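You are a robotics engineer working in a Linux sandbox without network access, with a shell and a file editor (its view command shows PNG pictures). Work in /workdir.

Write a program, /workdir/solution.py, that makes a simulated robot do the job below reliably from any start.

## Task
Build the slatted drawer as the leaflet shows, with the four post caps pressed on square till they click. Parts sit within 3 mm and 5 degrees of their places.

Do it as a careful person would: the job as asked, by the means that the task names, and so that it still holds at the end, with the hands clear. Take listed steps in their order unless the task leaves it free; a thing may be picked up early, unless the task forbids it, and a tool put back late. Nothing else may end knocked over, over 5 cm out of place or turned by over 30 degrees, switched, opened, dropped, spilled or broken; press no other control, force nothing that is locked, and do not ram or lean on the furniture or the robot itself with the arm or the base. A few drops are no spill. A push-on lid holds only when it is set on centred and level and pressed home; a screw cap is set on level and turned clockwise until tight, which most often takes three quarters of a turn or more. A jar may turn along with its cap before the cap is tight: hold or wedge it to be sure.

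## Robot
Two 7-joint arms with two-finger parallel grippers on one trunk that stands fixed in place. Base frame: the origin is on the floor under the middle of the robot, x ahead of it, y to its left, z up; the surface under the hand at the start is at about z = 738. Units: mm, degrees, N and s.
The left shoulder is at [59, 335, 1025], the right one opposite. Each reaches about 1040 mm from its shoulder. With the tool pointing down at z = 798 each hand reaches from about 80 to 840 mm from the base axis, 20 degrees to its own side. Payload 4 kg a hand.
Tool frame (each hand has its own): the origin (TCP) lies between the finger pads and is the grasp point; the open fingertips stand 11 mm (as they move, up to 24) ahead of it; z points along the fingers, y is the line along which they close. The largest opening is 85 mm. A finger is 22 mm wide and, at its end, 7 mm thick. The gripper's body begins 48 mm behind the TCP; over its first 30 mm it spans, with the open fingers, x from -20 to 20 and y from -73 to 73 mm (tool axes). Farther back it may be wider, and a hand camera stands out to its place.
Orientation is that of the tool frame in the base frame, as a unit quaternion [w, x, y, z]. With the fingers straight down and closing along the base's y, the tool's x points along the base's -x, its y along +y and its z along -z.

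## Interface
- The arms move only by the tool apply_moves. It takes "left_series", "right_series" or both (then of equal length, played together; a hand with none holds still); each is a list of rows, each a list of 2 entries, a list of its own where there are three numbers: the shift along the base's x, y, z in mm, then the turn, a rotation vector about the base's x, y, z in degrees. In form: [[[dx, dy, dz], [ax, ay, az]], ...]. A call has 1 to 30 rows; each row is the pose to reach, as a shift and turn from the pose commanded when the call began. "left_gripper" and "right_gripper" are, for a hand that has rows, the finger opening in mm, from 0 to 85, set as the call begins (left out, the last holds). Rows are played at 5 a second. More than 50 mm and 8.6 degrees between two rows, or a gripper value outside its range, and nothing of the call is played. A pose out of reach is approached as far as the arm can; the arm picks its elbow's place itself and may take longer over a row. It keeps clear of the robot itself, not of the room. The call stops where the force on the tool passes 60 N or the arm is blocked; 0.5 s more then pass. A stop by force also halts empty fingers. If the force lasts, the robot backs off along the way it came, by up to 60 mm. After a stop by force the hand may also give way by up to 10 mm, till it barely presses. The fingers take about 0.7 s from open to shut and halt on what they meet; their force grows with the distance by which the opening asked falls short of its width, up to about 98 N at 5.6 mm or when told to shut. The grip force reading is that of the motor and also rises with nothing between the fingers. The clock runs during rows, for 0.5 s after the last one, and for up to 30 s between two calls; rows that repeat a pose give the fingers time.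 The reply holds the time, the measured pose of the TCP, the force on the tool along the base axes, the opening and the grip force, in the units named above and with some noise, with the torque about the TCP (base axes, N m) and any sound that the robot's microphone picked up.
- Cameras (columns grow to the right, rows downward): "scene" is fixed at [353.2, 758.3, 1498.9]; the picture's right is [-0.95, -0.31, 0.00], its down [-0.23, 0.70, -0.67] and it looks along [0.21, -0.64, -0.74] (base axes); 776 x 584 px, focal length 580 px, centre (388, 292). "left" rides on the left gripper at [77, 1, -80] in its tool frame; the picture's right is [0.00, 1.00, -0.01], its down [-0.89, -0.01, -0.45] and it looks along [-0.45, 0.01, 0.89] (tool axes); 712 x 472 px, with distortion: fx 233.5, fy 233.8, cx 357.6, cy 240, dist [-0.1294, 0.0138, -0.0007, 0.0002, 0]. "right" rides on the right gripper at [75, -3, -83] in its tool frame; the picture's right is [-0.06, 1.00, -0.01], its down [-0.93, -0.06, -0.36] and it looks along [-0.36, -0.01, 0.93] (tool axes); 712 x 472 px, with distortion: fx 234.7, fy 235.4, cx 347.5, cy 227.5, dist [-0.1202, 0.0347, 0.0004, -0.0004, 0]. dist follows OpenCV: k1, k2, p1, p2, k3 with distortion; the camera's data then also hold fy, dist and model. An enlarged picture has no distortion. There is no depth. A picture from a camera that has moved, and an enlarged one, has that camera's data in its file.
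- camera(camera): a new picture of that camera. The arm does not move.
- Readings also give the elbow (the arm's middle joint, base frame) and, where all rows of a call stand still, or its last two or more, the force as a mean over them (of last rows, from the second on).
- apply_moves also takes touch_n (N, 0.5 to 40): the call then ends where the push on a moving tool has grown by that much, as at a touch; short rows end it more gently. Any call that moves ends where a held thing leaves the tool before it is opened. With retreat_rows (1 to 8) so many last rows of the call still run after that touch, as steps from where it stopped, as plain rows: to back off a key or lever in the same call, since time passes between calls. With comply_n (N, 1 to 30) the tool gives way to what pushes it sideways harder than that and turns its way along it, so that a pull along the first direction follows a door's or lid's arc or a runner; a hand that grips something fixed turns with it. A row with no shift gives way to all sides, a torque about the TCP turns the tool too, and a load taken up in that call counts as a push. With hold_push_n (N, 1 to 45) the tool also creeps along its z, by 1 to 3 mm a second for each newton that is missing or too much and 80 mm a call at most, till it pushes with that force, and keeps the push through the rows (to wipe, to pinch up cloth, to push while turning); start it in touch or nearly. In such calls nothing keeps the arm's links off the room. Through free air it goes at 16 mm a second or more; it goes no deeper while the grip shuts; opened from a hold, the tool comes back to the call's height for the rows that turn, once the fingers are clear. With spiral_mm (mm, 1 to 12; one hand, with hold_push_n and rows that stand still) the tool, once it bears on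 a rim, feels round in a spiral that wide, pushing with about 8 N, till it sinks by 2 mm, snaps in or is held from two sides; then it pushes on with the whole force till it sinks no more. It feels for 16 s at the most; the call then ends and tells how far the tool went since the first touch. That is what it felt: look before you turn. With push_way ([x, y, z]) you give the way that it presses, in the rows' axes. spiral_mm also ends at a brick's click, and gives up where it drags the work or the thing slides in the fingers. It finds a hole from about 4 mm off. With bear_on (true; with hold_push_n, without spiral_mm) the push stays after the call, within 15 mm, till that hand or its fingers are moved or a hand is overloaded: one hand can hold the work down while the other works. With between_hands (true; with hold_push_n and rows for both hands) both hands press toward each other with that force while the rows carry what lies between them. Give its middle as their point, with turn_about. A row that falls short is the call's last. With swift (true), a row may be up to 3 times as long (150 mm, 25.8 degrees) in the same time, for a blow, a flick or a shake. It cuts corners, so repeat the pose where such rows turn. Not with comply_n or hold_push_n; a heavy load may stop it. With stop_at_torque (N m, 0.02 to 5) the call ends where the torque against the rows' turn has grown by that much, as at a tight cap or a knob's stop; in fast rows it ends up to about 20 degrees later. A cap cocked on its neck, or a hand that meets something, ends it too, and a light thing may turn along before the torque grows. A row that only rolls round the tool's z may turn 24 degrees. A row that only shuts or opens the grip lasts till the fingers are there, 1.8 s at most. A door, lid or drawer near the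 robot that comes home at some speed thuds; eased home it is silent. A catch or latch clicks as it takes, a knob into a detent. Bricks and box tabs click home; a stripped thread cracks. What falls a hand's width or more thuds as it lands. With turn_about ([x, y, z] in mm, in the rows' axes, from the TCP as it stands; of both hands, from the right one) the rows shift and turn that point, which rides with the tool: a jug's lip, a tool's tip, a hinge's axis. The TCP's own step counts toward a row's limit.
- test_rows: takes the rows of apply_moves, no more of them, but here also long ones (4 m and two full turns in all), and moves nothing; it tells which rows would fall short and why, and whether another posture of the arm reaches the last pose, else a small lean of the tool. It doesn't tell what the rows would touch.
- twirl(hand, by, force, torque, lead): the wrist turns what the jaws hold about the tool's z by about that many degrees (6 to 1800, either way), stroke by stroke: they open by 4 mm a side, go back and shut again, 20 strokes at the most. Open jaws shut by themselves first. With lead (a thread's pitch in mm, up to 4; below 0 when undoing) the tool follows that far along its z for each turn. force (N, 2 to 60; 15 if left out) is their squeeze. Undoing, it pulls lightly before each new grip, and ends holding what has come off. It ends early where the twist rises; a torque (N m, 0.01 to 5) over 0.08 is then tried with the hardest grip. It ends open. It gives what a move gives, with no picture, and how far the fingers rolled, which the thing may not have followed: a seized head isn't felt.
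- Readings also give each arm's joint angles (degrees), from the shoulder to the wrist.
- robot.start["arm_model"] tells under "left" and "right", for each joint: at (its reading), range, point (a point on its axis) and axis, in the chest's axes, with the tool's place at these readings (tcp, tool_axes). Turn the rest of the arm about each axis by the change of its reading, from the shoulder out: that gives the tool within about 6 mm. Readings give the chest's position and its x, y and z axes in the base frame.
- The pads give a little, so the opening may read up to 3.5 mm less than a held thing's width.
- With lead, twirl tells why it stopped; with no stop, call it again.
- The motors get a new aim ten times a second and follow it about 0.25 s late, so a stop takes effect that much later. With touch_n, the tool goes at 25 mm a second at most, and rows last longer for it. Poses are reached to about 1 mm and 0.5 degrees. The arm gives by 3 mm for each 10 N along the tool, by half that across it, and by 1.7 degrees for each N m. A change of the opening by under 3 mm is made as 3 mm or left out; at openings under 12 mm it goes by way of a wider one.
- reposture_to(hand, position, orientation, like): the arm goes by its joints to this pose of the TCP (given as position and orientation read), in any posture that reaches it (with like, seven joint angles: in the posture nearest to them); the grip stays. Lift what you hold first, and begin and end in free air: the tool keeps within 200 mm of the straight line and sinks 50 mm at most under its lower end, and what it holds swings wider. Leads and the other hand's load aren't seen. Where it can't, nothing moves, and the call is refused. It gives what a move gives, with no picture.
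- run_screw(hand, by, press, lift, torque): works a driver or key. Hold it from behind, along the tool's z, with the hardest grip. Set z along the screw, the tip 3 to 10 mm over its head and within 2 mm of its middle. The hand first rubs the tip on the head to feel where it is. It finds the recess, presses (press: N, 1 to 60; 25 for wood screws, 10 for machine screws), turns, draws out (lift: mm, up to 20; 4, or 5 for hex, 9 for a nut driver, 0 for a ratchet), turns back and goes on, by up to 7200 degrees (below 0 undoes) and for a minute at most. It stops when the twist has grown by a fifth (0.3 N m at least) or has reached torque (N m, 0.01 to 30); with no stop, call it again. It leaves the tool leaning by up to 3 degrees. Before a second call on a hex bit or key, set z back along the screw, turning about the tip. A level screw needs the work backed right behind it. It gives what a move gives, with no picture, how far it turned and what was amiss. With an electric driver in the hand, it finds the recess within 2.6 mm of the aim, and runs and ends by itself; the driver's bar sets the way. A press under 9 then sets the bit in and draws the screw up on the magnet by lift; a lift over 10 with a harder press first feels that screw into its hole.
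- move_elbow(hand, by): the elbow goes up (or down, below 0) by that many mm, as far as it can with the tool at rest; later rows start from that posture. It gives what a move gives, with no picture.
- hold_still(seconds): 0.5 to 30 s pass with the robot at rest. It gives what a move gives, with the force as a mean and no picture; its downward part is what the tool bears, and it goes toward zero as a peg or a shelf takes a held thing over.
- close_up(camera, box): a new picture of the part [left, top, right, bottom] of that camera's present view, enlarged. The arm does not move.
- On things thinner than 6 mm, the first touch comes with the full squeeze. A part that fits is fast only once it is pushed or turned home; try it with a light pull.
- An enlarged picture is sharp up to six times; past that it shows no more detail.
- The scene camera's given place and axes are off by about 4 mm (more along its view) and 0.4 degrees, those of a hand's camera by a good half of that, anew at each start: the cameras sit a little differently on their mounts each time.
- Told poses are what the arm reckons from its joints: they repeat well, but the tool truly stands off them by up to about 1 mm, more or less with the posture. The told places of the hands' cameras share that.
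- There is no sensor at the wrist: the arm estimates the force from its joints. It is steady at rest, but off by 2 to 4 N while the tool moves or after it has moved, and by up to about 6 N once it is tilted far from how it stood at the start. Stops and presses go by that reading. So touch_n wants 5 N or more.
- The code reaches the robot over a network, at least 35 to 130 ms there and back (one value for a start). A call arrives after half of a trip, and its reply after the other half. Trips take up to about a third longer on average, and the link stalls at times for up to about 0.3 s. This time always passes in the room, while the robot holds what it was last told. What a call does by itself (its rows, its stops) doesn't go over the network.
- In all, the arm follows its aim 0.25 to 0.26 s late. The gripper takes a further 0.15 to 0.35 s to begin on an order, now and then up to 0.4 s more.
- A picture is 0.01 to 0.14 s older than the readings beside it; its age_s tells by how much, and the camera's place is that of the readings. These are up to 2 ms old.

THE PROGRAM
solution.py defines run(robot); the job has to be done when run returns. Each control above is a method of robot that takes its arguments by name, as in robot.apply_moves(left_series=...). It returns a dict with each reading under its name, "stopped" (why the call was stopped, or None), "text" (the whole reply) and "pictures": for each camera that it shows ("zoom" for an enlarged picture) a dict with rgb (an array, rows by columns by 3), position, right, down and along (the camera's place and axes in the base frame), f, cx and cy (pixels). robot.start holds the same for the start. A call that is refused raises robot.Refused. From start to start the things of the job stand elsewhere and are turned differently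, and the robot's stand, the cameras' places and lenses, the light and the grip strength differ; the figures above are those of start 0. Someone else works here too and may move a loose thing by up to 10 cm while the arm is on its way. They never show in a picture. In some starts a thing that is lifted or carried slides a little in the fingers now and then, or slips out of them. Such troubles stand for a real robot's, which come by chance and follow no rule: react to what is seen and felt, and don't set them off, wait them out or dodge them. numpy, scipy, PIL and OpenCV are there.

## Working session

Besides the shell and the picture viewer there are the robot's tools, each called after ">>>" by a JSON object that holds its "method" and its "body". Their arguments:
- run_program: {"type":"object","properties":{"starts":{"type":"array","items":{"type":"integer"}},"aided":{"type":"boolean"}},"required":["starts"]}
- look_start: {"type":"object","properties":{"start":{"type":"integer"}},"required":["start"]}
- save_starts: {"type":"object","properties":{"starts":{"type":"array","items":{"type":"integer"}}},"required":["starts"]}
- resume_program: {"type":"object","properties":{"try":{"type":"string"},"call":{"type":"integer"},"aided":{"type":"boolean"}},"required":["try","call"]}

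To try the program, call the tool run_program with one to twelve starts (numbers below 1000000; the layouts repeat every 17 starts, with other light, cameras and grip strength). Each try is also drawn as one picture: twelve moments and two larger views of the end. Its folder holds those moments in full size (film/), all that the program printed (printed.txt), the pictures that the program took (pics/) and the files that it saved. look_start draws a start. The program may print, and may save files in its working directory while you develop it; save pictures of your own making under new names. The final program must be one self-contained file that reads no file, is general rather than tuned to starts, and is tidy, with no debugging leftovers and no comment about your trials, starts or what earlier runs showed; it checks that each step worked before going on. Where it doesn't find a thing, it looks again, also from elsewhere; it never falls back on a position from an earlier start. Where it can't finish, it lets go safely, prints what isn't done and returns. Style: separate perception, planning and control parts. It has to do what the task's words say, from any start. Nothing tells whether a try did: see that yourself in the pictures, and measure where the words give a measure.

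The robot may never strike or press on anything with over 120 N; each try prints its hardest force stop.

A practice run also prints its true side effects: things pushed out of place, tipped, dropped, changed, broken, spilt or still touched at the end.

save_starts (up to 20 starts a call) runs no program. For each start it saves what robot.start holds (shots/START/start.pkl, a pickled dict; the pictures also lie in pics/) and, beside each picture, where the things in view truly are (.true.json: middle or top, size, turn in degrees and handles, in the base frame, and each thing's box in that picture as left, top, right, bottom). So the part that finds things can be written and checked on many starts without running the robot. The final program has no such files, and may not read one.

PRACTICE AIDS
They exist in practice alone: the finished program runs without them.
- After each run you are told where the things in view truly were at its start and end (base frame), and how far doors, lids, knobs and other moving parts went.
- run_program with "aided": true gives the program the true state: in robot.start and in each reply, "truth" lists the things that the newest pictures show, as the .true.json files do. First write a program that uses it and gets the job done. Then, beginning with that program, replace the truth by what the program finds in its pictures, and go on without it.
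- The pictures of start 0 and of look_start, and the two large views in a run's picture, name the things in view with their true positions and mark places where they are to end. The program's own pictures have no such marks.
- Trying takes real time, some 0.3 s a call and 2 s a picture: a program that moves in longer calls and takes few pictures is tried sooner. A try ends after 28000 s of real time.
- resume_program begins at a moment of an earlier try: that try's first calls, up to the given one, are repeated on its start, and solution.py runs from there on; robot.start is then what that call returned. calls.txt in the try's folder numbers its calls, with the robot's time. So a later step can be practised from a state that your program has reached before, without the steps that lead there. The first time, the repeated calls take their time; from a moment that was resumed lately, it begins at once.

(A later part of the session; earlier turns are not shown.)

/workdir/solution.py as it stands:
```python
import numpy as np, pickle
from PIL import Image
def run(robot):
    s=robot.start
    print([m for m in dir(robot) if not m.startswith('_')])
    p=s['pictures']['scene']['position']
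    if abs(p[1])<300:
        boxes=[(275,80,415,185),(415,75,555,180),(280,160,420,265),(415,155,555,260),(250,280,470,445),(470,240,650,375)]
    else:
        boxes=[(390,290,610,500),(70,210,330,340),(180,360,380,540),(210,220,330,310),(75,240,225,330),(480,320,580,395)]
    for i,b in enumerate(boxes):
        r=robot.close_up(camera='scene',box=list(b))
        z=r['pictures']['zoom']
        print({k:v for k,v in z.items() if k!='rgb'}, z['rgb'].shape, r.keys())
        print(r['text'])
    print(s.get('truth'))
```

>>> {"method": "run_program", "body": {"starts": [4,12], "aided": true}}

```text
start 4: the program ran to its end; ended at 0 s after 6 calls; force stops 0; side effects: none; picture: runs/002_start4/film.png
truly, at the start (base frame, mm): drawer bottom middle [390.0, -53.0, 752.0], turned -92.0 degrees; corner post middle [492.0, -258.0, 809.0], turned -13.0 degrees; corner post middle [478.0, -318.0, 809.0], turned -103.0 degrees; corner post middle [464.0, -377.0, 809.0], turned 171.0 degrees; corner post middle [449.0, -437.0, 809.0], turned -16.0 degrees; long slat middle [319.0, 236.0, 779.0], turned 85.0 degrees; long slat middle [355.0, 233.0, 779.0], turned 85.0 degrees; long slat middle [391.0, 230.0, 779.0], turned -95.0 degrees; long slat middle [427.0, 226.0, 779.0], turned 85.0 degrees; short slat middle [519.0, 246.0, 779.0], turned 82.0 degrees; short slat middle [554.0, 241.0, 779.0], turned 82.0 degrees; short slat middle [590.0, 235.0, 779.0], turned 82.0 degrees; short slat middle [626.0, 230.0, 779.0], turned 82.0 degrees; divider middle [661.0, 225.0, 806.0], turned 82.0 degrees; post cap middle [302.0, -359.0, 750.0], turned 94.0 degrees; post cap middle [257.0, -265.0, 750.0], turned -178.0 degrees
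truly, at the end (base frame, mm): drawer bottom middle [390.0, -53.0, 752.0], turned -92.0 degrees; corner post middle [492.0, -258.0, 809.0], turned -13.0 degrees; corner post middle [478.0, -318.0, 809.0], turned -103.0 degrees; corner post middle [464.0, -377.0, 809.0], turned 171.0 degrees; corner post middle [449.0, -437.0, 809.0], turned -16.0 degrees; long slat middle [319.0, 236.0, 779.0], turned 85.0 degrees; long slat middle [355.0, 233.0, 779.0], turned 85.0 degrees; long slat middle [391.0, 230.0, 779.0], turned -95.0 degrees; long slat middle [427.0, 226.0, 779.0], turned 85.0 degrees; short slat middle [519.0, 246.0, 779.0], turned 82.0 degrees; short slat middle [554.0, 241.0, 779.0], turned 82.0 degrees; short slat middle [590.0, 235.0, 779.0], turned 82.0 degrees; short slat middle [626.0, 230.0, 779.0], turned 82.0 degrees; divider middle [661.0, 225.0, 806.0], turned 82.0 degrees; post cap middle [302.0, -359.0, 750.0], turned 94.0 degrees; post cap middle [257.0, -265.0, 750.0], turned -178.0 degrees
ng': array([ 0.3715,  0.0186, -0.9282]), 'f': 3064.7, 'cx': -353.5, 'cy': 225.2, 'age_s': 0.111} (584, 776, 3) dict_keys(['stopped', 'text', '4.31 times; it has an f, cx and cy of its own', 'truth', 'pictures'])
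4.31 times; it has an f, cx and cy of its own
[{'name': 'drawer bottom', 'centre': [390.0, -53.0, 752.0], 'size': [275.0, 180.0, 19.0], 'yaw': -92.0, 'tilt': 0, 'foot_top_z': [743.0, 762.0]}, {'name': 'corner post', 'centre': [492.0, -258.0, 809.0], 'size': [28.0, 28.0, 119.0], 'yaw': -13.0, 'tilt': 0, 'foot_top_z': [749.0, 868.0]}, {'name': 'corner post', 'centre': [478.0, -318.0, 809.0], 'size': [28.0, 28.0, 119.0], 'yaw': -103.0, 'tilt': 0, 'foot_top_z': [749.0, 868.0]}, {'name': 'corner post', 'centre': [464.0, -377.0, 809.0], 'size': [28.0, 28.0, 119.0], 'yaw': 171.0, 'tilt': 0, 'foot_top_z': [749.0, 868.0]}, {'name': 'corner post', 'centre': [449.0, -437.0, 809.0], 'size': [28.0, 28.0, 119.0], 'yaw': -16.0, 'tilt': 0, 'foot_top_z': [749.0, 868.0]}, {'name': 'long slat', 'centre': [319.0, 236.0, 779.0], 'size': [229.0, 8.0, 48.0], 'yaw': 85.0, 'tilt': 0, 'foot_top_z': [755.0, 803.0]}, {'name': 'long slat', 'centre': [355.0, 233.0, 779.0], 'size': [229.0, 8.0, 48.0], 'yaw': 85.0, 'tilt': 0, 'foot_top_z': [755.0, 803.0]}, {'name': 'long slat', 'centre': [391.0, 230.0, 779.0], 'size': [229.0, 8.0, 48.0], 'yaw': -95.0, 'tilt': 0, 'foot_top_z': [755.0, 803.0]}, {'name': 'long slat', 'centre': [427.0, 226.0, 779.0], 'size': [229.0, 8.0, 48.0], 'yaw': 85.0, 'tilt': 0, 'foot_top_z': [755.0, 803.0]}, {'name': 'short slat', 'centre': [519.0, 246.0, 779.0], 'size': [134.0, 8.0, 48.0], 'yaw': 82.0, 'tilt': 0, 'foot_top_z': [755.0, 803.0]}, {'name': 'short slat', 'centre': [554.0, 241.0, 779.0], 'size': [134.0, 8.0, 48.0], 'yaw': 82.0, 'tilt': 0, 'foot_top_z': [755.0, 803.0]}, {'name': 'short slat', 'centre': [590.0, 235.0, 779.0], 'size': [134.0, 8.0, 48.0], 'yaw': 82.0, 'tilt': 0, 'foot_top_z': [755.0, 803.0]}, {'name': 'short slat', 'centre': [626.0, 230.0, 779.0], 'size': [134.0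, 8.0, 48.0], 'yaw': 82.0, 'tilt': 0, 'foot_top_z': [755.0, 803.0]}, {'name': 'divider', 'centre': [661.0, 225.0, 806.0], 'size': [137.0, 8.0, 92.0], 'yaw': 82.0, 'tilt': 0, 'foot_top_z': [760.0, 852.0]}, {'name': 'post cap', 'centre': [302.0, -359.0, 750.0], 'size': [32.0, 32.0, 15.0], 'yaw': 94.0, 'tilt': 0, 'foot_top_z': [743.0, 758.0]}, {'name': 'post cap', 'centre': [257.0, -265.0, 750.0], 'size': [32.0, 32.0, 15.0], 'yaw': -178.0, 'tilt': 0, 'foot_top_z': [743.0, 758.0]}]

start 12: the program ran to its end; ended at 1 s after 6 calls; force stops 0; side effects: none; picture: runs/002_start12/film.png
truly, at the start (base frame, mm): drawer bottom middle [448.0, 116.0, 750.0], turned -5.0 degrees; corner post middle [532.0, -189.0, 801.0], turned -10.0 degrees; corner post middle [522.0, -245.0, 801.0], turned -100.0 degrees; corner post middle [512.0, -300.0, 801.0], turned -106.0 degrees; corner post middle [502.0, -355.0, 801.0], turned 83.0 degrees; long slat middle [426.0, 353.0, 774.0], turned 115.0 degrees; long slat middle [455.0, 367.0, 774.0], turned 115.0 degrees; long slat middle [485.0, 381.0, 774.0], turned 115.0 degrees; long slat middle [515.0, 395.0, 774.0], turned 115.0 degrees; short slat middle [613.0, 349.0, 774.0], turned 105.0 degrees; short slat middle [645.0, 357.0, 774.0], turned 105.0 degrees; short slat middle [677.0, 366.0, 774.0], turned 105.0 degrees; short slat middle [708.0, 374.0, 774.0], turned 105.0 degrees; divider middle [740.0, 383.0, 799.0], turned 105.0 degrees; post cap middle [512.0, -436.0, 748.0], turned -17.0 degrees; post cap middle [403.0, -69.0, 748.0], turned -146.0 degrees
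truly, at the end (base frame, mm): drawer bottom middle [448.0, 116.0, 750.0], turned -5.0 degrees; corner post middle [532.0, -189.0, 801.0], turned -10.0 degrees; corner post middle [522.0, -245.0, 801.0], turned -100.0 degrees; corner post middle [512.0, -300.0, 801.0], turned -106.0 degrees; corner post middle [502.0, -355.0, 801.0], turned 83.0 degrees; long slat middle [426.0, 353.0, 774.0], turned 115.0 degrees; long slat middle [455.0, 367.0, 774.0], turned 115.0 degrees; long slat middle [485.0, 381.0, 774.0], turned 115.0 degrees; long slat middle [515.0, 395.0, 774.0], turned 115.0 degrees; short slat middle [613.0, 349.0, 774.0], turned 105.0 degrees; short slat middle [645.0, 357.0, 774.0], turned 105.0 degrees; short slat middle [677.0, 366.0, 774.0], turned 105.0 degrees; short slat middle [708.0, 374.0, 774.0], turned 105.0 degrees; divider middle [740.0, 383.0, 799.0], turned 105.0 degrees; post cap middle [512.0, -436.0, 748.0], turned -17.0 degrees; post cap middle [403.0, -69.0, 748.0], turned -146.0 degrees
ay([ 0.6432,  0.73  , -0.2311]), 'f': 6225.6, 'cx': -713.9, 'cy': -216.3, 'age_s': 0.042} (584, 776, 3) dict_keys(['stopped', 'text', '7.76 times; it has an f, cx and cy of its own', 'truth', 'pictures'])
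7.76 times; it has an f, cx and cy of its own
[{'name': 'drawer bottom', 'centre': [448.0, 116.0, 750.0], 'size': [252.0, 165.0, 17.0], 'yaw': -5.0, 'tilt': 0, 'foot_top_z': [741.0, 758.0]}, {'name': 'corner post', 'centre': [532.0, -189.0, 801.0], 'size': [25.0, 25.0, 109.0], 'yaw': -10.0, 'tilt': 0, 'foot_top_z': [747.0, 856.0]}, {'name': 'corner post', 'centre': [522.0, -245.0, 801.0], 'size': [25.0, 25.0, 109.0], 'yaw': -100.0, 'tilt': 0, 'foot_top_z': [747.0, 856.0]}, {'name': 'corner post', 'centre': [512.0, -300.0, 801.0], 'size': [25.0, 25.0, 109.0], 'yaw': -106.0, 'tilt': 0, 'foot_top_z': [747.0, 856.0]}, {'name': 'corner post', 'centre': [502.0, -355.0, 801.0], 'size': [25.0, 25.0, 109.0], 'yaw': 83.0, 'tilt': 0, 'foot_top_z': [747.0, 856.0]}, {'name': 'long slat', 'centre': [426.0, 353.0, 774.0], 'size': [210.0, 8.0, 44.0], 'yaw': 115.0, 'tilt': 0, 'foot_top_z': [753.0, 796.0]}, {'name': 'long slat', 'centre': [455.0, 367.0, 774.0], 'size': [210.0, 8.0, 44.0], 'yaw': 115.0, 'tilt': 0, 'foot_top_z': [753.0, 796.0]}, {'name': 'long slat', 'centre': [485.0, 381.0, 774.0], 'size': [210.0, 8.0, 44.0], 'yaw': 115.0, 'tilt': 0, 'foot_top_z': [753.0, 796.0]}, {'name': 'long slat', 'centre': [515.0, 395.0, 774.0], 'size': [210.0, 8.0, 44.0], 'yaw': 115.0, 'tilt': 0, 'foot_top_z': [753.0, 796.0]}, {'name': 'short slat', 'centre': [613.0, 349.0, 774.0], 'size': [123.0, 8.0, 44.0], 'yaw': 105.0, 'tilt': 0, 'foot_top_z': [753.0, 796.0]}, {'name': 'short slat', 'centre': [645.0, 357.0, 774.0], 'size': [123.0, 8.0, 44.0], 'yaw': 105.0, 'tilt': 0, 'foot_top_z': [753.0, 796.0]}, {'name': 'short slat', 'centre': [677.0, 366.0, 774.0], 'size': [123.0, 8.0, 44.0], 'yaw': 105.0, 'tilt': 0, 'foot_top_z': [753.0, 796.0]}, {'name': 'short slat', 'centre': [708.0, 374.0, 774.0], 'size':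 [123.0, 8.0, 44.0], 'yaw': 105.0, 'tilt': 0, 'foot_top_z': [753.0, 796.0]}, {'name': 'divider', 'centre': [740.0, 383.0, 799.0], 'size': [125.0, 8.0, 84.0], 'yaw': 105.0, 'tilt': 0, 'foot_top_z': [757.0, 841.0]}, {'name': 'post cap', 'centre': [512.0, -436.0, 748.0], 'size': [29.0, 29.0, 14.0], 'yaw': -17.0, 'tilt': 0, 'foot_top_z': [741.0, 755.0]}, {'name': 'post cap', 'centre': [403.0, -69.0, 748.0], 'size': [29.0, 29.0, 14.0], 'yaw': -146.0, 'tilt': 0, 'foot_top_z': [741.0, 755.0]}]
```

```bash
cd /workdir; ls -R runs | head -60; head -c 600 runs/002_start4/printed.txt; cat > dev/mont.py <<'E'
import sys,numpy as np,cv2
from PIL import Image
out=sys.argv[1]; nc=int(sys.argv[2]); w=int(sys.argv[3]); fs=sys.argv[4:]
ims=[np.array(Image.open(f).convert('RGB')) for f in fs]
h=max(int(i.shape[0]*w/i.shape[1]) for i in ims)
o=np.zeros((h*((len(ims)+nc-1)//nc),w*nc,3),np.uint8)
for k,(i,f) in enumerate(zip(ims,fs)):
    j=cv2.resize(i,(w,int(i.shape[0]*w/i.shape[1])),interpolation=cv2.INTER_AREA if w<i.shape[1] else cv2.INTER_CUBIC)
    cv2.putText(j,f.split('/')[-1][:-4],(4,16),0,0.5,(255,0,255),1)
    o[k//nc*h:k//nc*h+j.shape[0],k%nc*w:k%nc*w+w]=j
Image.fromarray(o).save(out,quality=90)
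E
python3 dev/mont.py dev/m.jpg 2 776 $(ls runs/002_start4/pics/*zoom*.png | head -4);python3 dev/mont.py dev/m2.jpg 2 776 $(ls runs/002_start12/pics/*zoom*.png | sed -n '1p;4p;5p') $(ls runs/002_start4/pics/*zoom*.png | tail -1)
```

```text
runs:
002_start12
002_start4

runs/002_start12:
calls.txt
film
film.png
pics
printed.txt
solution.py

runs/002_start12/film:
00_0s.png
01_0s.png
02_0s.png
03_0s.png
04_0s.png
05_0s.png
06_1s.png
07_1s.png
08_1s.png
09_1s.png
10_1s.png
11_1s.png

runs/002_start12/pics:
000_left.json
000_left.png
000_right.json
000_right.png
000_scene.json
000_scene.png
001_zoom.json
001_zoom.png
002_zoom.json
002_zoom.png
003_zoom.json
003_zoom.png
004_zoom.json
004_zoom.png
005_zoom.json
005_zoom.png
006_zoom.json
006_zoom.png

runs/002_start4:
calls.txt
film
film.png
pics
printed.txt
solution.py

runs/002_start4/film:
00_0s.png
01_0s.png
02_0s.png
03_0s.png
04_0s.png
['Refused', 'start']
{'position': array([  65.2, -109.8, 1798.2]), 'right': array([ 0.05  , -0.9988,  0.    ]), 'down': array([-0.9271, -0.0464, -0.372 ]), 'along': array([ 0.3715,  0.0186, -0.9282]), 'f': 3940.4, 'cx': 626.3, 'cy': 1176.1, 'age_s': 0.11} (584, 776, 3) dict_keys(['stopped', 'text', '5.54 times; it has an f, cx and cy of its own', 'truth', 'pictures'])
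5.54 times; it has an f, cx and cy of its own
{'position': array([  65.2, -109.8, 1798.2]), 'right': array([ 0.05  , -0.9988,  0.    ]), 'down': array([-0.9271, -0.0464, -0.372 ]), 'along': array([ 0.3715,  0.0186, -0.9282]), 'f'
```

View /workdir/dev/m.jpg

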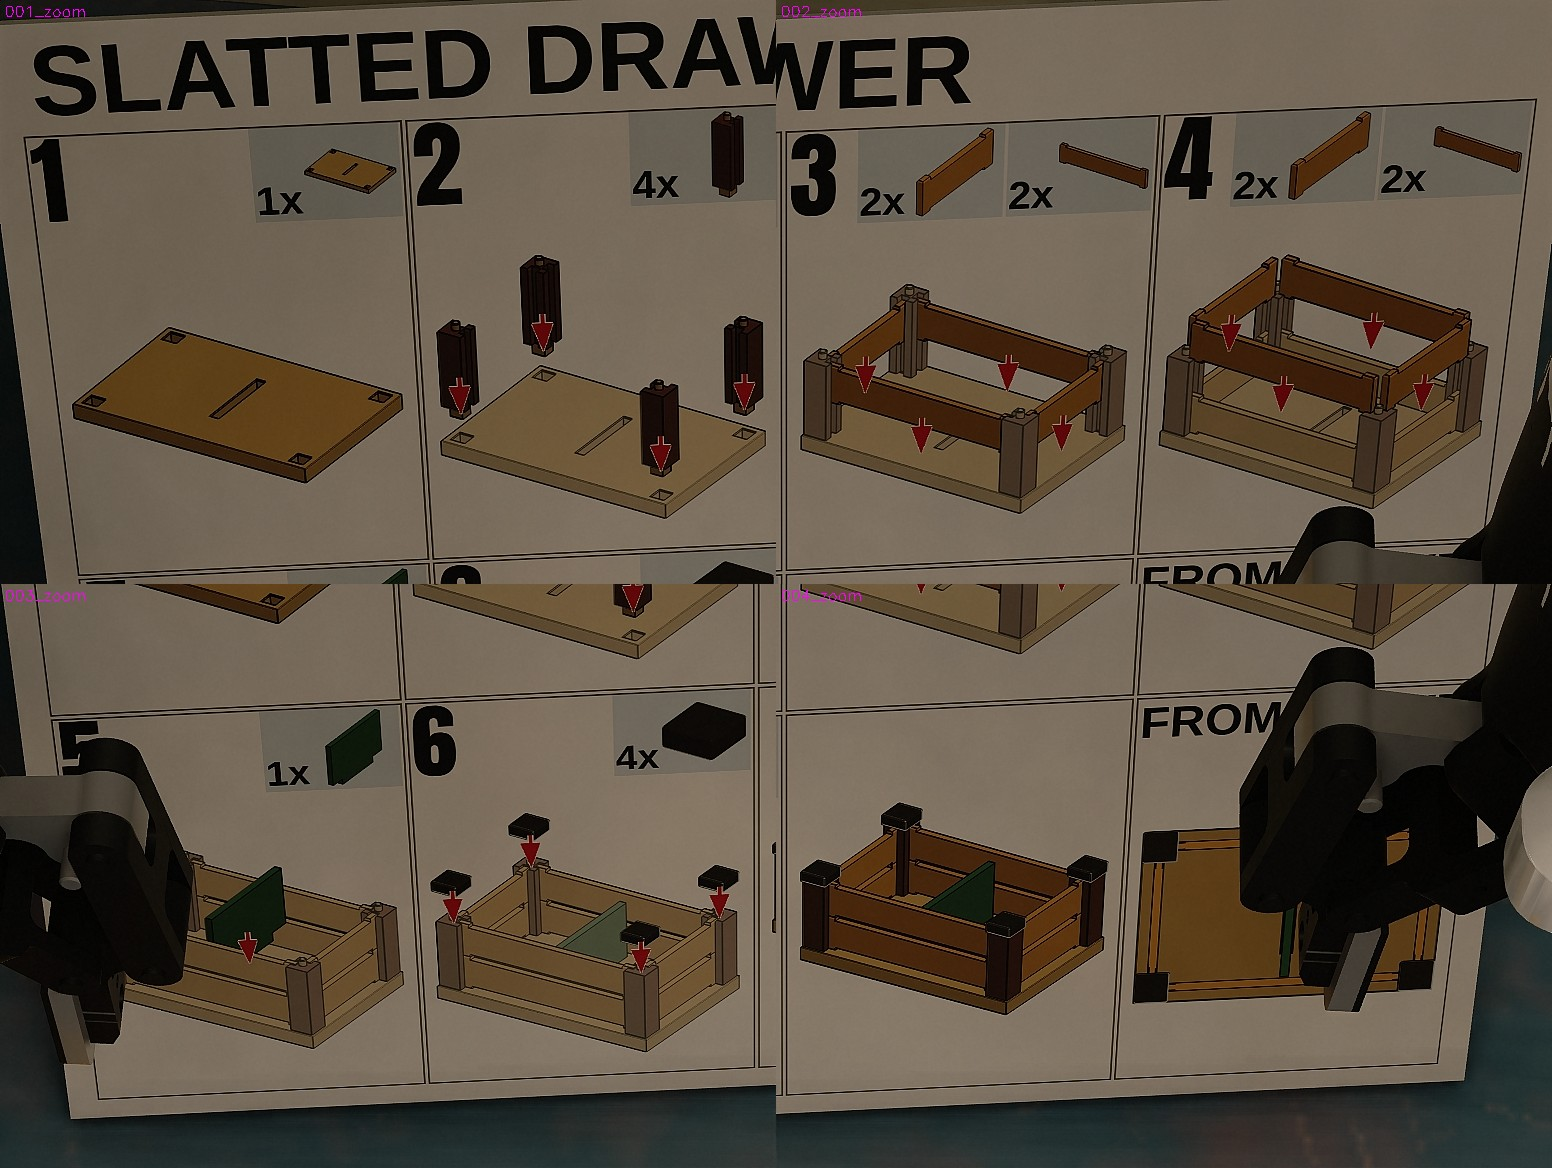

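View /workdir/dev/m2.jpg

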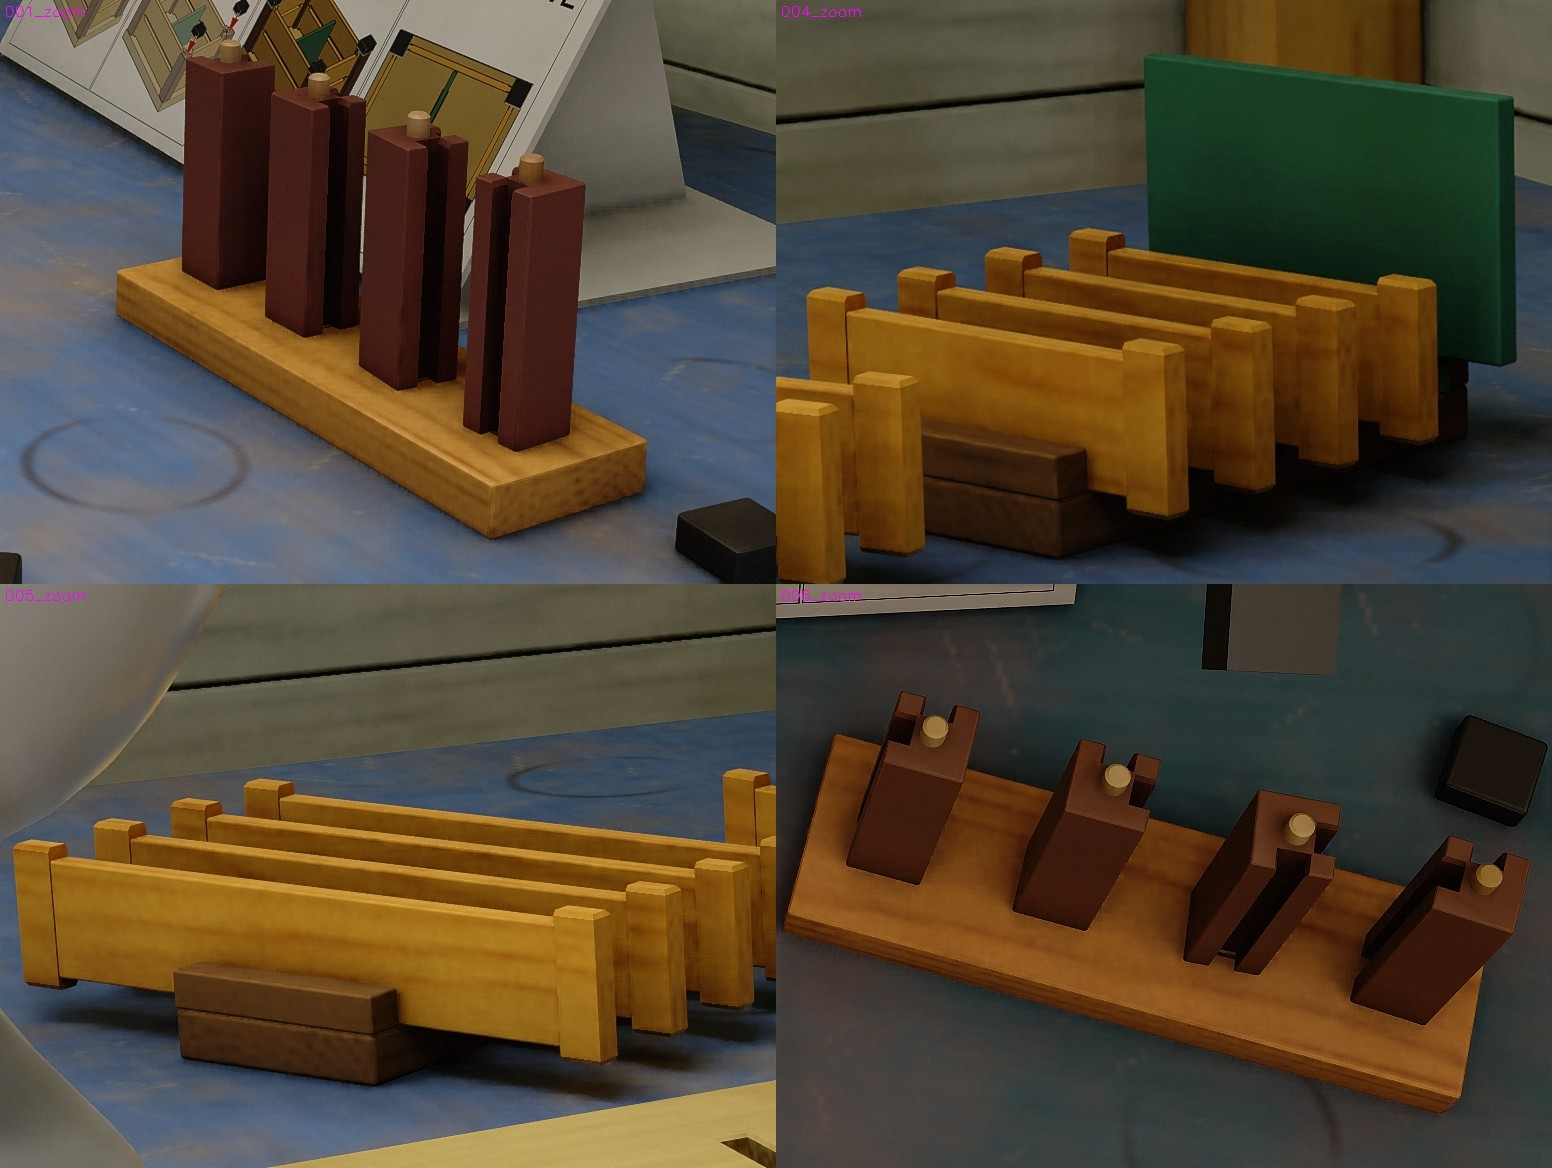

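>>> {"method": "save_starts", "body": {"starts": [17,18,19,20,21,22,23,24,25,26,27,28,29,30,31,32,33,34,47,64]}}

```text
shots/17: start.pkl, pics/000_scene.true.json, pics/000_right.true.json, pics/000_left.true.json
shots/18: start.pkl, pics/000_scene.true.json, pics/000_right.true.json, pics/000_left.true.json
shots/19: start.pkl, pics/000_scene.true.json, pics/000_right.true.json, pics/000_left.true.json
shots/20: start.pkl, pics/000_scene.true.json, pics/000_right.true.json, pics/000_left.true.json
shots/21: start.pkl, pics/000_scene.true.json, pics/000_right.true.json, pics/000_left.true.json
shots/22: start.pkl, pics/000_scene.true.json, pics/000_right.true.json, pics/000_left.true.json
shots/23: start.pkl, pics/000_scene.true.json, pics/000_right.true.json, pics/000_left.true.json
shots/24: start.pkl, pics/000_scene.true.json, pics/000_right.true.json, pics/000_left.true.json
shots/25: start.pkl, pics/000_scene.true.json, pics/000_right.true.json, pics/000_left.true.json
shots/26: start.pkl, pics/000_scene.true.json, pics/000_right.true.json, pics/000_left.true.json
shots/27: start.pkl, pics/000_scene.true.json, pics/000_right.true.json, pics/000_left.true.json
shots/28: start.pkl, pics/000_scene.true.json, pics/000_right.true.json, pics/000_left.true.json
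shots/29: start.pkl, pics/000_scene.true.json, pics/000_right.true.json, pics/000_left.true.json
shots/30: start.pkl, pics/000_scene.true.json, pics/000_right.true.json, pics/000_left.true.json
shots/31: start.pkl, pics/000_scene.true.json, pics/000_right.true.json, pics/000_left.true.json
shots/32: start.pkl, pics/000_scene.true.json, pics/000_right.true.json, pics/000_left.true.json
shots/33: start.pkl, pics/000_scene.true.json, pics/000_right.true.json, pics/000_left.true.json
shots/34: start.pkl, pics/000_scene.true.json, pics/000_right.true.json, pics/000_left.true.json
shots/47: start.pkl, pics/000_scene.true.json, pics/000_right.true.json, pics/000_left.true.json
shots/64: start.pkl, pics/000_scene.true.json, pics/000_right.true.json, pics/000_left.true.json
```

```bash
cd /workdir; cat > dev/reach.py <<'E'
import pickle,numpy as np,json
def things(i):
    th={}
    for c in ('scene','left','right'):
        for t in json.load(open(f'shots/{i}/pics/000_{c}.true.json'))['things']:
            th[(t['name'],tuple(t['centre']))]=t
    return list(th.values())
if __name__=='__main__':
  L=np.array([59,335]);R=np.array([59,-335])
  f=lambda p:f"{np.linalg.norm(p[:2]-L):.0f}/{np.linalg.norm(p[:2]-R):.0f}"
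  for i in list(range(17))+[17,34,30,47,64]:
    T=things(i); d=pickle.load(open(f'shots/{i}/start.pkl','rb'))
    b=[t for t in T if t['name']=='drawer bottom'][0]; s=b['size'][0]/260; a=np.radians(b['yaw'])
    Rm=np.array([[np.cos(a),-np.sin(a)],[np.sin(a),np.cos(a)]])
    cs=[np.array(b['centre'][:2])+Rm@np.array([x*115,y*70])*s for x,y in((1,1),(-1,1),(-1,-1),(1,-1))]
    g=lambda n:' '.join(f(np.array(t['centre'])) for t in T if t['name']==n)
    print(i,'s%.2f'%s,'H',*[f(c) for c in cs],'| P',g('corner post'),'| S',g('short slat').split()[-1],'D',g('divider'),'| C',g('post cap'))
  for i in range(0,34,2):
    d=pickle.load(open(f'shots/{i}/start.pkl','rb'))
    o=[]
    for h in('left','right'):
        p=d['pictures'][h]; M=np.diag([-1,1,-1])
        o+=[np.round(M@(p['position']-d[h+'_position'])),np.round(M@p['along'],2),p['f'],p['rgb'].shape[:2],p['model']]
    print(i,*o,d['chest position'],'dist' in d['pictures']['scene'])
E
python3 dev/reach.py
```

```text
0 s0.95 H 677/611 559/720 441/621 583/491 | P 803/642 804/598 809/556 818/517 | S 728/954 D 760/971 | C 706/535 515/352
1 s0.94 H 669/750 549/830 433/717 578/623 | P 539/549 581/526 624/507 670/494 | S 642/998 D 673/1012 | C 394/634 740/575
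2 s1.07 H 531/679 421/819 277/715 426/549 | P 604/658 637/625 675/598 716/576 | S 627/1102 D 661/1137 | C 622/788 785/747
3 s1.01 H 683/791 479/601 571/519 751/730 | P 715/606 757/592 799/582 845/578 | S 632/917 D 666/940 | C 672/489 918/715
4 s1.06 H 650/431 490/573 371/483 566/301 | P 734/440 776/419 819/407 865/403 | S 577/800 D 612/822 | C 735/244 632/210
5 s0.99 H 607/673 517/808 383/714 498/556 | P 593/546 633/521 677/500 722/487 | S 611/1000 D 643/1018 | C 776/456 662/766
6 s0.96 H 608/457 792/645 738/713 535/550 | P 723/440 746/404 771/372 799/347 | S 631/858 D 661/887 | C 809/263 487/366
7 s0.94 H 457/662 590/539 687/660 576/763 | P 673/558 702/529 734/503 768/483 | S 704/987 D 734/1018 | C 574/414 504/362
8 s1.01 H 397/452 576/616 517/710 304/574 | P 591/489 650/502 709/521 767/545 | S 551/854 D 584/865 | C 569/412 608/280
9 s0.97 H 679/643 611/790 476/705 561/535 | P 774/558 829/583 885/612 942/645 | S 651/966 D 683/982 | C 713/695 688/393
10 s0.94 H 702/621 644/768 514/690 585/520 | P 790/595 817/572 846/553 877/538 | S 636/932 D 668/957 | C 456/556 1031/688
11 s1.01 H 587/906 356/762 390/647 609/811 | P 700/757 704/711 712/666 725/624 | S 592/997 D 626/1024 | C 393/515 600/402
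12 s0.97 H 531/718 317/600 388/478 576/620 | P 706/495 742/472 780/454 820/443 | S 650/961 D 683/990 | C 894/464 531/435
13 s0.95 H 558/669 619/493 740/592 690/745 | P 755/519 780/489 807/463 838/443 | S 775/955 D 807/977 | C 815/611 893/443
14 s0.93 H 635/607 610/781 480/723 512/530 | P 731/567 739/524 750/482 765/444 | S 577/889 D 611/903 | C 376/589 751/357
15 s1.06 H 751/731 544/527 646/448 828/676 | P 811/497 859/494 908/499 959/511 | S 734/813 D 769/841 | C 1007/681 1029/540
16 s1.06 H 680/583 581/735 439/642 564/461 | P 704/512 737/479 773/453 812/433 | S 621/868 D 656/890 | C 507/361 406/447
17 s0.95 H 677/611 559/720 441/621 583/491 | P 803/642 804/598 809/556 818/517 | S 728/954 D 760/971 | C 706/535 515/352
34 s0.95 H 677/611 559/720 441/621 583/491 | P 803/642 804/598 809/556 818/517 | S 728/954 D 760/971 | C 706/535 515/352
30 s0.95 H 558/669 619/493 740/592 690/745 | P 755/519 780/489 807/463 838/443 | S 775/955 D 807/977 | C 815/611 893/443
47 s0.95 H 558/669 619/493 740/592 690/745 | P 755/519 780/489 807/463 838/443 | S 775/955 D 807/977 | C 815/611 893/443
64 s0.95 H 558/669 619/493 740/592 690/745 | P 755/519 780/489 807/463 838/443 | S 775/955 D 807/977 | C 815/611 893/443
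0 [ 78.  -1. -80.] [-0.45  0.01  0.89] 233.5 (472, 712) radial [ 75.  -2. -83.] [-0.36 -0.01  0.93] 234.7 (472, 712) radial [0.1, 0.2, 1024.8] False
2 [ 76.   4. -82.] [-0.48  0.02  0.88] 245.9 (472, 712) radial [ 78.  -1. -87.] [-0.49  0.03  0.87] 217.1 (472, 712) radial [0.0, 0.1, 1024.8] False
4 [ 80.  -3. -80.] [-0.45 -0.03  0.89] 201.5 (472, 712) radial [ 78.  -3. -85.] [-0.46 -0.    0.89] 212.0 (472, 712) radial [0.2, -0.0, 1024.9] False
6 [ 82.  -1. -82.] [-0.46  0.    0.89] 201.7 (472, 712) radial [ 77.   2. -84.] [-0.4   0.06  0.92] 162.9 (472, 712) radial [-0.0, -0.1, 1024.7] False
8 [ 76.  -1. -81.] [-0.46  0.03  0.89] 226.6 (472, 712) radial [ 73.  -4. -81.] [-0.45 -0.06  0.89] 195.4 (472, 712) radial [0.1, 0.1, 1024.7] False
10 [ 83.   1. -85.] [-0.5   0.    0.87] 203.8 (472, 712) radial [ 79.  -5. -82.] [-0.43  0.02  0.9 ] 218.9 (472, 712) radial [0.2, 0.1, 1024.8] False
12 [ 84.   2. -84.] [-0.38  0.03  0.93] 218.7 (472, 712) radial [ 81.  -3. -82.] [-0.43 -0.06  0.9 ] 235.6 (472, 712) radial [0.1, -0.1, 1024.9] False
14 [ 84.  -2. -82.] [-0.39  0.07  0.92] 233.2 (472, 712) radial [ 82.   0. -83.] [-0.43 -0.06  0.9 ] 219.6 (472, 712) radial [-0.1, -0.1, 1025.0] False
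16 [ 81.  -8. -82.] [-0.46 -0.04  0.89] 225.4 (472, 712) radial [ 75.   2. -85.] [-0.48  0.04  0.87] 216.2 (472, 712) radial [0.2, 0.1, 1024.7] False
18 [ 81.  -0. -86.] [-0.47 -0.03  0.88] 178.8 (472, 712) radial [ 75.  -2. -80.] [-0.46 -0.04  0.89] 218.4 (472, 712) radial [0.1, 0.1, 1024.6] False
20 [ 78.   5. -82.] [-0.47  0.05  0.88] 217.2 (472, 712) radial [ 78.   3. -85.] [-0.37  0.03  0.93] 176.6 (472, 712) radial [0.1, 0.1, 1025.0] False
22 [ 75.  -3. -83.] [-0.39  0.05  0.92] 232.3 (472, 712) radial [ 78.  -5. -84.] [-0.42  0.07  0.9 ] 247.8 (472, 712) radial [-0.0, 0.0, 1024.8] False
24 [ 82.   0. -83.] [-0.4  -0.07  0.91] 207.3 (472, 712) radial [ 80.  -4. -86.] [-0.48  0.01  0.88] 205.3 (472, 712) radial [0.1, -0.1, 1024.8] False
26 [ 85.  -5. -85.] [-0.4  -0.04  0.92] 227.7 (472, 712) radial [ 79.   0. -84.] [-0.37  0.04  0.93] 189.9 (472, 712) radial [-0.1, 0.0, 1024.8] False
28 [ 82.  -1. -80.] [-0.37 -0.01  0.93] 231.0 (472, 712) radial [ 82.  -2. -86.] [-0.41  0.02  0.91] 224.6 (472, 712) radial [0.1, 0.1, 1024.8] False
30 [ 80.  -0. -82.] [-0.4   0.01  0.92] 225.9 (472, 712) radial [ 81.   3. -85.] [-0.39  0.    0.92] 233.9 (472, 712) radial [0.0, -0.0, 1024.7] False
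32 [ 83.   4. -81.] [-0.43  0.04  0.9 ] 242.9 (472, 712) radial [ 79.  -6. -81.] [-0.49  0.07  0.87] 236.7 (472, 712) radial [0.0, -0.0, 1024.9] False
```

```bash
cd /workdir; cat > dev/base0.py <<'E'
import numpy as np, pickle, time, json
from scipy.spatial.transform import Rotation as Rot
def pose(p,R):
    T=np.eye(4);T[:3,:3]=R;T[:3,3]=p;return T
def rv(v): return Rot.from_rotvec(v,degrees=True).as_matrix()
def down(az,tilt=0,roll=0):
    # az: direction of tool x (camera side)
    return rv([0,0,az])@np.diag([1.,-1,-1])@rv([0,tilt,0])@rv([roll,0,0])
class H:
    def __init__(s,robot,side):
        s.robot=robot;s.side=side;s.r=robot.start
    @property
    def T(s):
        q=s.r[s.side+'_orientation'];return pose(s.r[s.side+'_position'],Rot.from_quat([*q[1:],q[0]]).as_matrix())
    def rows(s,p,R,step=40,turn=8,spin=None):
        T=s.T;d=np.array(p)-T[:3,3]
        R0=T[:3,:3]
        if spin is None: spin=0
        w=Rot.from_matrix(rv([0,0,-spin])@R@R0.T).as_rotvec(degrees=True)
        n=int(max(1,np.ceil(np.linalg.norm(d)/step),np.ceil((np.linalg.norm(w)+abs(spin))/turn)))
        return [[list(map(float,d*k/n)),list(map(float,Rot.from_matrix(rv([0,0,spin*k/n])@rv(w*k/n)).as_rotvec(degrees=True)))] for k in range(1,n+1)]
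    def call(s,rows,grip=None,**kw):
        a={s.side+'_series':rows}
        if grip is not None:a[s.side+'_gripper']=grip
        s.r=s.robot.apply_moves(**a,**kw);return s.r
    def go(s,p,R=None,grip=None,step=40,spin=None,hold=0,**kw):
        if R is None:R=s.T[:3,:3]
        rows=s.rows(p,R,step,spin=spin)
        if len(rows)+hold>30:
            s.call(rows[:25],grip,**kw)
            if s.r['stopped']: return s.r
            return s.go(p,R,None,step,None,hold,**kw)
        s.call(rows+[rows[-1]]*hold,grip,**kw)
        s.err=(s.T[:3,3]-p,Rot.from_matrix(s.T[:3,:3]@R.T).as_rotvec(degrees=True))
        return s.r
    def show(s,tag=''):
        r=s.r;k=s.side+'_'
        print(tag,'t',r['t'],r[k+'position'],'err',np.round(s.err[0],1),np.round(s.err[1],2),'F',r[k+'ft_force'],'gap',r[k+'finger_gap'],r[k+'grasp_force'],'J',np.round(r[k+'joint angles']).astype(int),r['stopped'],r.get('sound',''))
    def pic(s): return s.robot.camera(camera=s.side)['pictures'][s.side]
    def zoom(s,box): return s.robot.close_up(camera=s.side,box=[int(b) for b in box])['pictures']['zoom']
E
cat dev/base0.py > solution.py; cat >> solution.py <<'E'
def run(robot):
    L=H(robot,'left');R=H(robot,'right')
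    t=time.time()
    r=R.go([300,-450,1100]);R.show(); print(r['text']); print(list(r.keys()),list(r['pictures'])); print(time.time()-t)
    r=robot.test_rows(left_series=[[[350,0,-200],[0,0,0]]]); print(r)
    r=robot.test_rows(left_series=[[[0,0,0],[0,0,-90]]]); print(r['text'])
    r=robot.test_rows(left_series=[[[0,0,0],[0,0,300]]]); print(r['text'])
    for az in (180,270,360,450,510):
        L.go([531,40,900],down(az));L.show(az)
        L.go([531,40,900],down(az));L.show(az)
        t=time.time();L.pic();print(time.time()-t)
    L.go([531,40,900],down(420));L.go([531,40,900],down(300))
    z=L.zoom([0,0,712,472]);print({k:v for k,v in z.items() if k!='rgb'},z['rgb'].shape)
    z=L.zoom([200,0,500,472]);print({k:v for k,v in z.items() if k!='rgb'},z['rgb'].shape)
    L.go([480,390,950],down(254));L.show();L.pic()
    L.go([740,300,900],down(251));L.show();L.pic()
    L.go([820,273,900],down(251));L.show();print(L.r['text'])
    L.go([500,300,1000],down(251),grip=0,hold=5);L.show();L.pic()
E
```

```text
(no output)
```

>>> {"method": "run_program", "body": {"starts": [0], "aided": true}}

```text
start 0: the program ran to its end; ended at 39 s after 30 calls; force stops 0; side effects: none; picture: runs/004_start0/film.png
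truly, at the start (base frame, mm): drawer bottom middle [531.0, 40.0, 747.0], turned -85.0 degrees; corner post middle [680.0, -174.0, 798.0], turned 140.0 degrees; corner post middle [645.0, -216.0, 798.0], turned 44.0 degrees; corner post middle [610.0, -258.0, 798.0], turned -40.0 degrees; corner post middle [575.0, -300.0, 798.0], turned -42.0 degrees; long slat middle [432.0, 406.0, 771.0], turned 74.0 degrees; long slat middle [463.0, 397.0, 771.0], turned 74.0 degrees; long slat middle [494.0, 389.0, 771.0], turned 74.0 degrees; long slat middle [525.0, 380.0, 771.0], turned 74.0 degrees; short slat middle [694.0, 316.0, 771.0], turned 71.0 degrees; short slat middle [725.0, 305.0, 771.0], turned 71.0 degrees; short slat middle [755.0, 294.0, 771.0], turned 71.0 degrees; short slat middle [785.0, 284.0, 771.0], turned 71.0 degrees; divider middle [816.0, 273.0, 795.0], turned 71.0 degrees; post cap middle [564.0, -158.0, 745.0], turned -4.0 degrees; post cap middle [326.0, -105.0, 745.0], turned 94.0 degrees
truly, at the end (base frame, mm): drawer bottom middle [531.0, 40.0, 747.0], turned -85.0 degrees; corner post middle [610.0, -258.0, 798.0], turned -40.0 degrees; corner post middle [575.0, -300.0, 798.0], turned -42.0 degrees; long slat middle [432.0, 406.0, 771.0], turned 74.0 degrees; long slat middle [463.0, 397.0, 771.0], turned 74.0 degrees; long slat middle [494.0, 389.0, 771.0], turned 74.0 degrees; long slat middle [525.0, 380.0, 771.0], turned 74.0 degrees; short slat middle [694.0, 316.0, 771.0], turned 71.0 degrees; short slat middle [725.0, 305.0, 771.0], turned 71.0 degrees; short slat middle [755.0, 294.0, 771.0], turned 71.0 degrees; short slat middle [785.0, 284.0, 771.0], turned 71.0 degrees; divider middle [816.0, 273.0, 795.0], turned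 71.0 degrees; post cap middle [564.0, -158.0, 745.0], turned -4.0 degrees; post cap middle [326.0, -105.0, 745.0], turned 94.0 degrees; post cap middle [422.0, -318.0, 745.0], turned -125.0 degrees; post cap middle [350.0, -243.0, 745.0], turned 176.0 degrees
gap 85.1 0.1 J [  47   42   28   77  -20   66 -107] None 
450 t 17.9 [531.6, 39.9, 899.9] err [ 0.6 -0.1 -0.1] [0.   0.16 0.16] F [-1.2, 0.2, 0.2] gap 85.1 0.0 J [  47   42   28   76  -20   67 -107] None 
0.7187180519104004
510 t 20.2 [530.9, 39.9, 899.9] err [-0.1 -0.1 -0.1] [ 0.28  0.16 -0.13] F [-1.7, 0.9, 0.0] gap 85.1 0.1 J [  54   45   44   77  -31   70 -159] None 
510 t 21.1 [531.1, 40.0, 900.3] err [0.1 0.  0.3] [ 0.28  0.16 -0.27] F [-1.7, 0.9, -0.1] gap 85.1 0.1 J [  54   45   44   77  -31   70 -159] None 
0.6072254180908203
{'position': array([570.6, -26.4, 978.6]), 'right': array([-0.8663, -0.4995,  0.0097]), 'down': array([-0.4425,  0.776 ,  0.4494]), 'along': array([-0.232 ,  0.3851, -0.8932]), 'f': 162.8, 'cx': 358.1, 'cy': 239.3, 'age_s': 0.031} (475, 712, 3)
{'position': array([570.7, -26.2, 978.7]), 'right': array([-0.8657, -0.5004,  0.0098]), 'down': array([-0.4433,  0.7756,  0.4493]), 'along': array([-0.2324,  0.3847, -0.8933]), 'f': 178.4, 'cx': 365.1, 'cy': 241.5, 'age_s': 0.038} (475, 712, 3)
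 t 30.9 [480.5, 390.8, 951.3] err [0.5 0.8 1.3] [0.02 0.16 0.15] F [-0.1, 0.4, -1.0] gap 85.1 0.0 J [-22  23 -19  98   8  61 106] None 
 t 33.2 [740.1, 298.8, 899.1] err [ 0.1 -1.2 -0.9] [0.21 0.29 0.29] F [0.0, 1.3, 0.0] gap 85.1 0.1 J [ -1  62 -14  32  12  87 102] None 
 t 35.0 [771.7, 288.4, 899.2] err [-48.3  15.4  -0.8] [-0.37 -0.27 -0.28] F [-2.0, 0.7, -0.8] gap 85.1 0.2 J [  3  75 -12   2  12 103 106] None 
t: 35.0
left_position: [771.7, 288.4, 899.2]
left_orientation: [0.0, -0.579, 0.816, -0.004]
left_ft_force: [-2.0, 0.7, -0.8]
left_moment: [0.02, -0.27, 0.26]
left_finger_gap: 85.1
left_grasp_force: 0.2
left_joint angles: [2.9, 74.8, -12.3, 2.3, 11.9, 102.7, 105.8]
left_elbow: [465.1, 315.1, 1137.1]
left hand out of reach, approached as far as the arm can: row 2 (row 2: joint 4 at its end (1 is at the shoulder); short by 22.0 mm and 0.0 degrees)
right_position: [300.4, -449.5, 1099.8]
right_orientation: [0.0, 0.0, 1.0, 0.0]
right_ft_force: [-0.4, -0.1, -0.3]
right_moment: [-0.03, -0.13, 0.01]
right_finger_gap: 85.1
right_grasp_force: 0.0
right_joint angles: [-101.9, 32.2, -116.1, 100.8, 28.7, 94.1, 164.0]
right_elbow: [0.8, -542.0, 1383.9]
left joints allow a turn about the tool's z of: [70.0, -280.0]
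chest position: [0.1, 0.2, 1024.8]
chest axes: [[1.0, 0.0, 0.0], [0.0, 1.0, 0.0], [0.0, 0.0, 1.0]]
 t 38.8 [500.0, 300.0, 1000.4] err [0.  0.  0.4] [ 0.23 -0.12  0.04] F [-1.5, 0.5, -1.4] gap 0.0 71.1 J [ -9  22 -18  90   7  70  98] None
```

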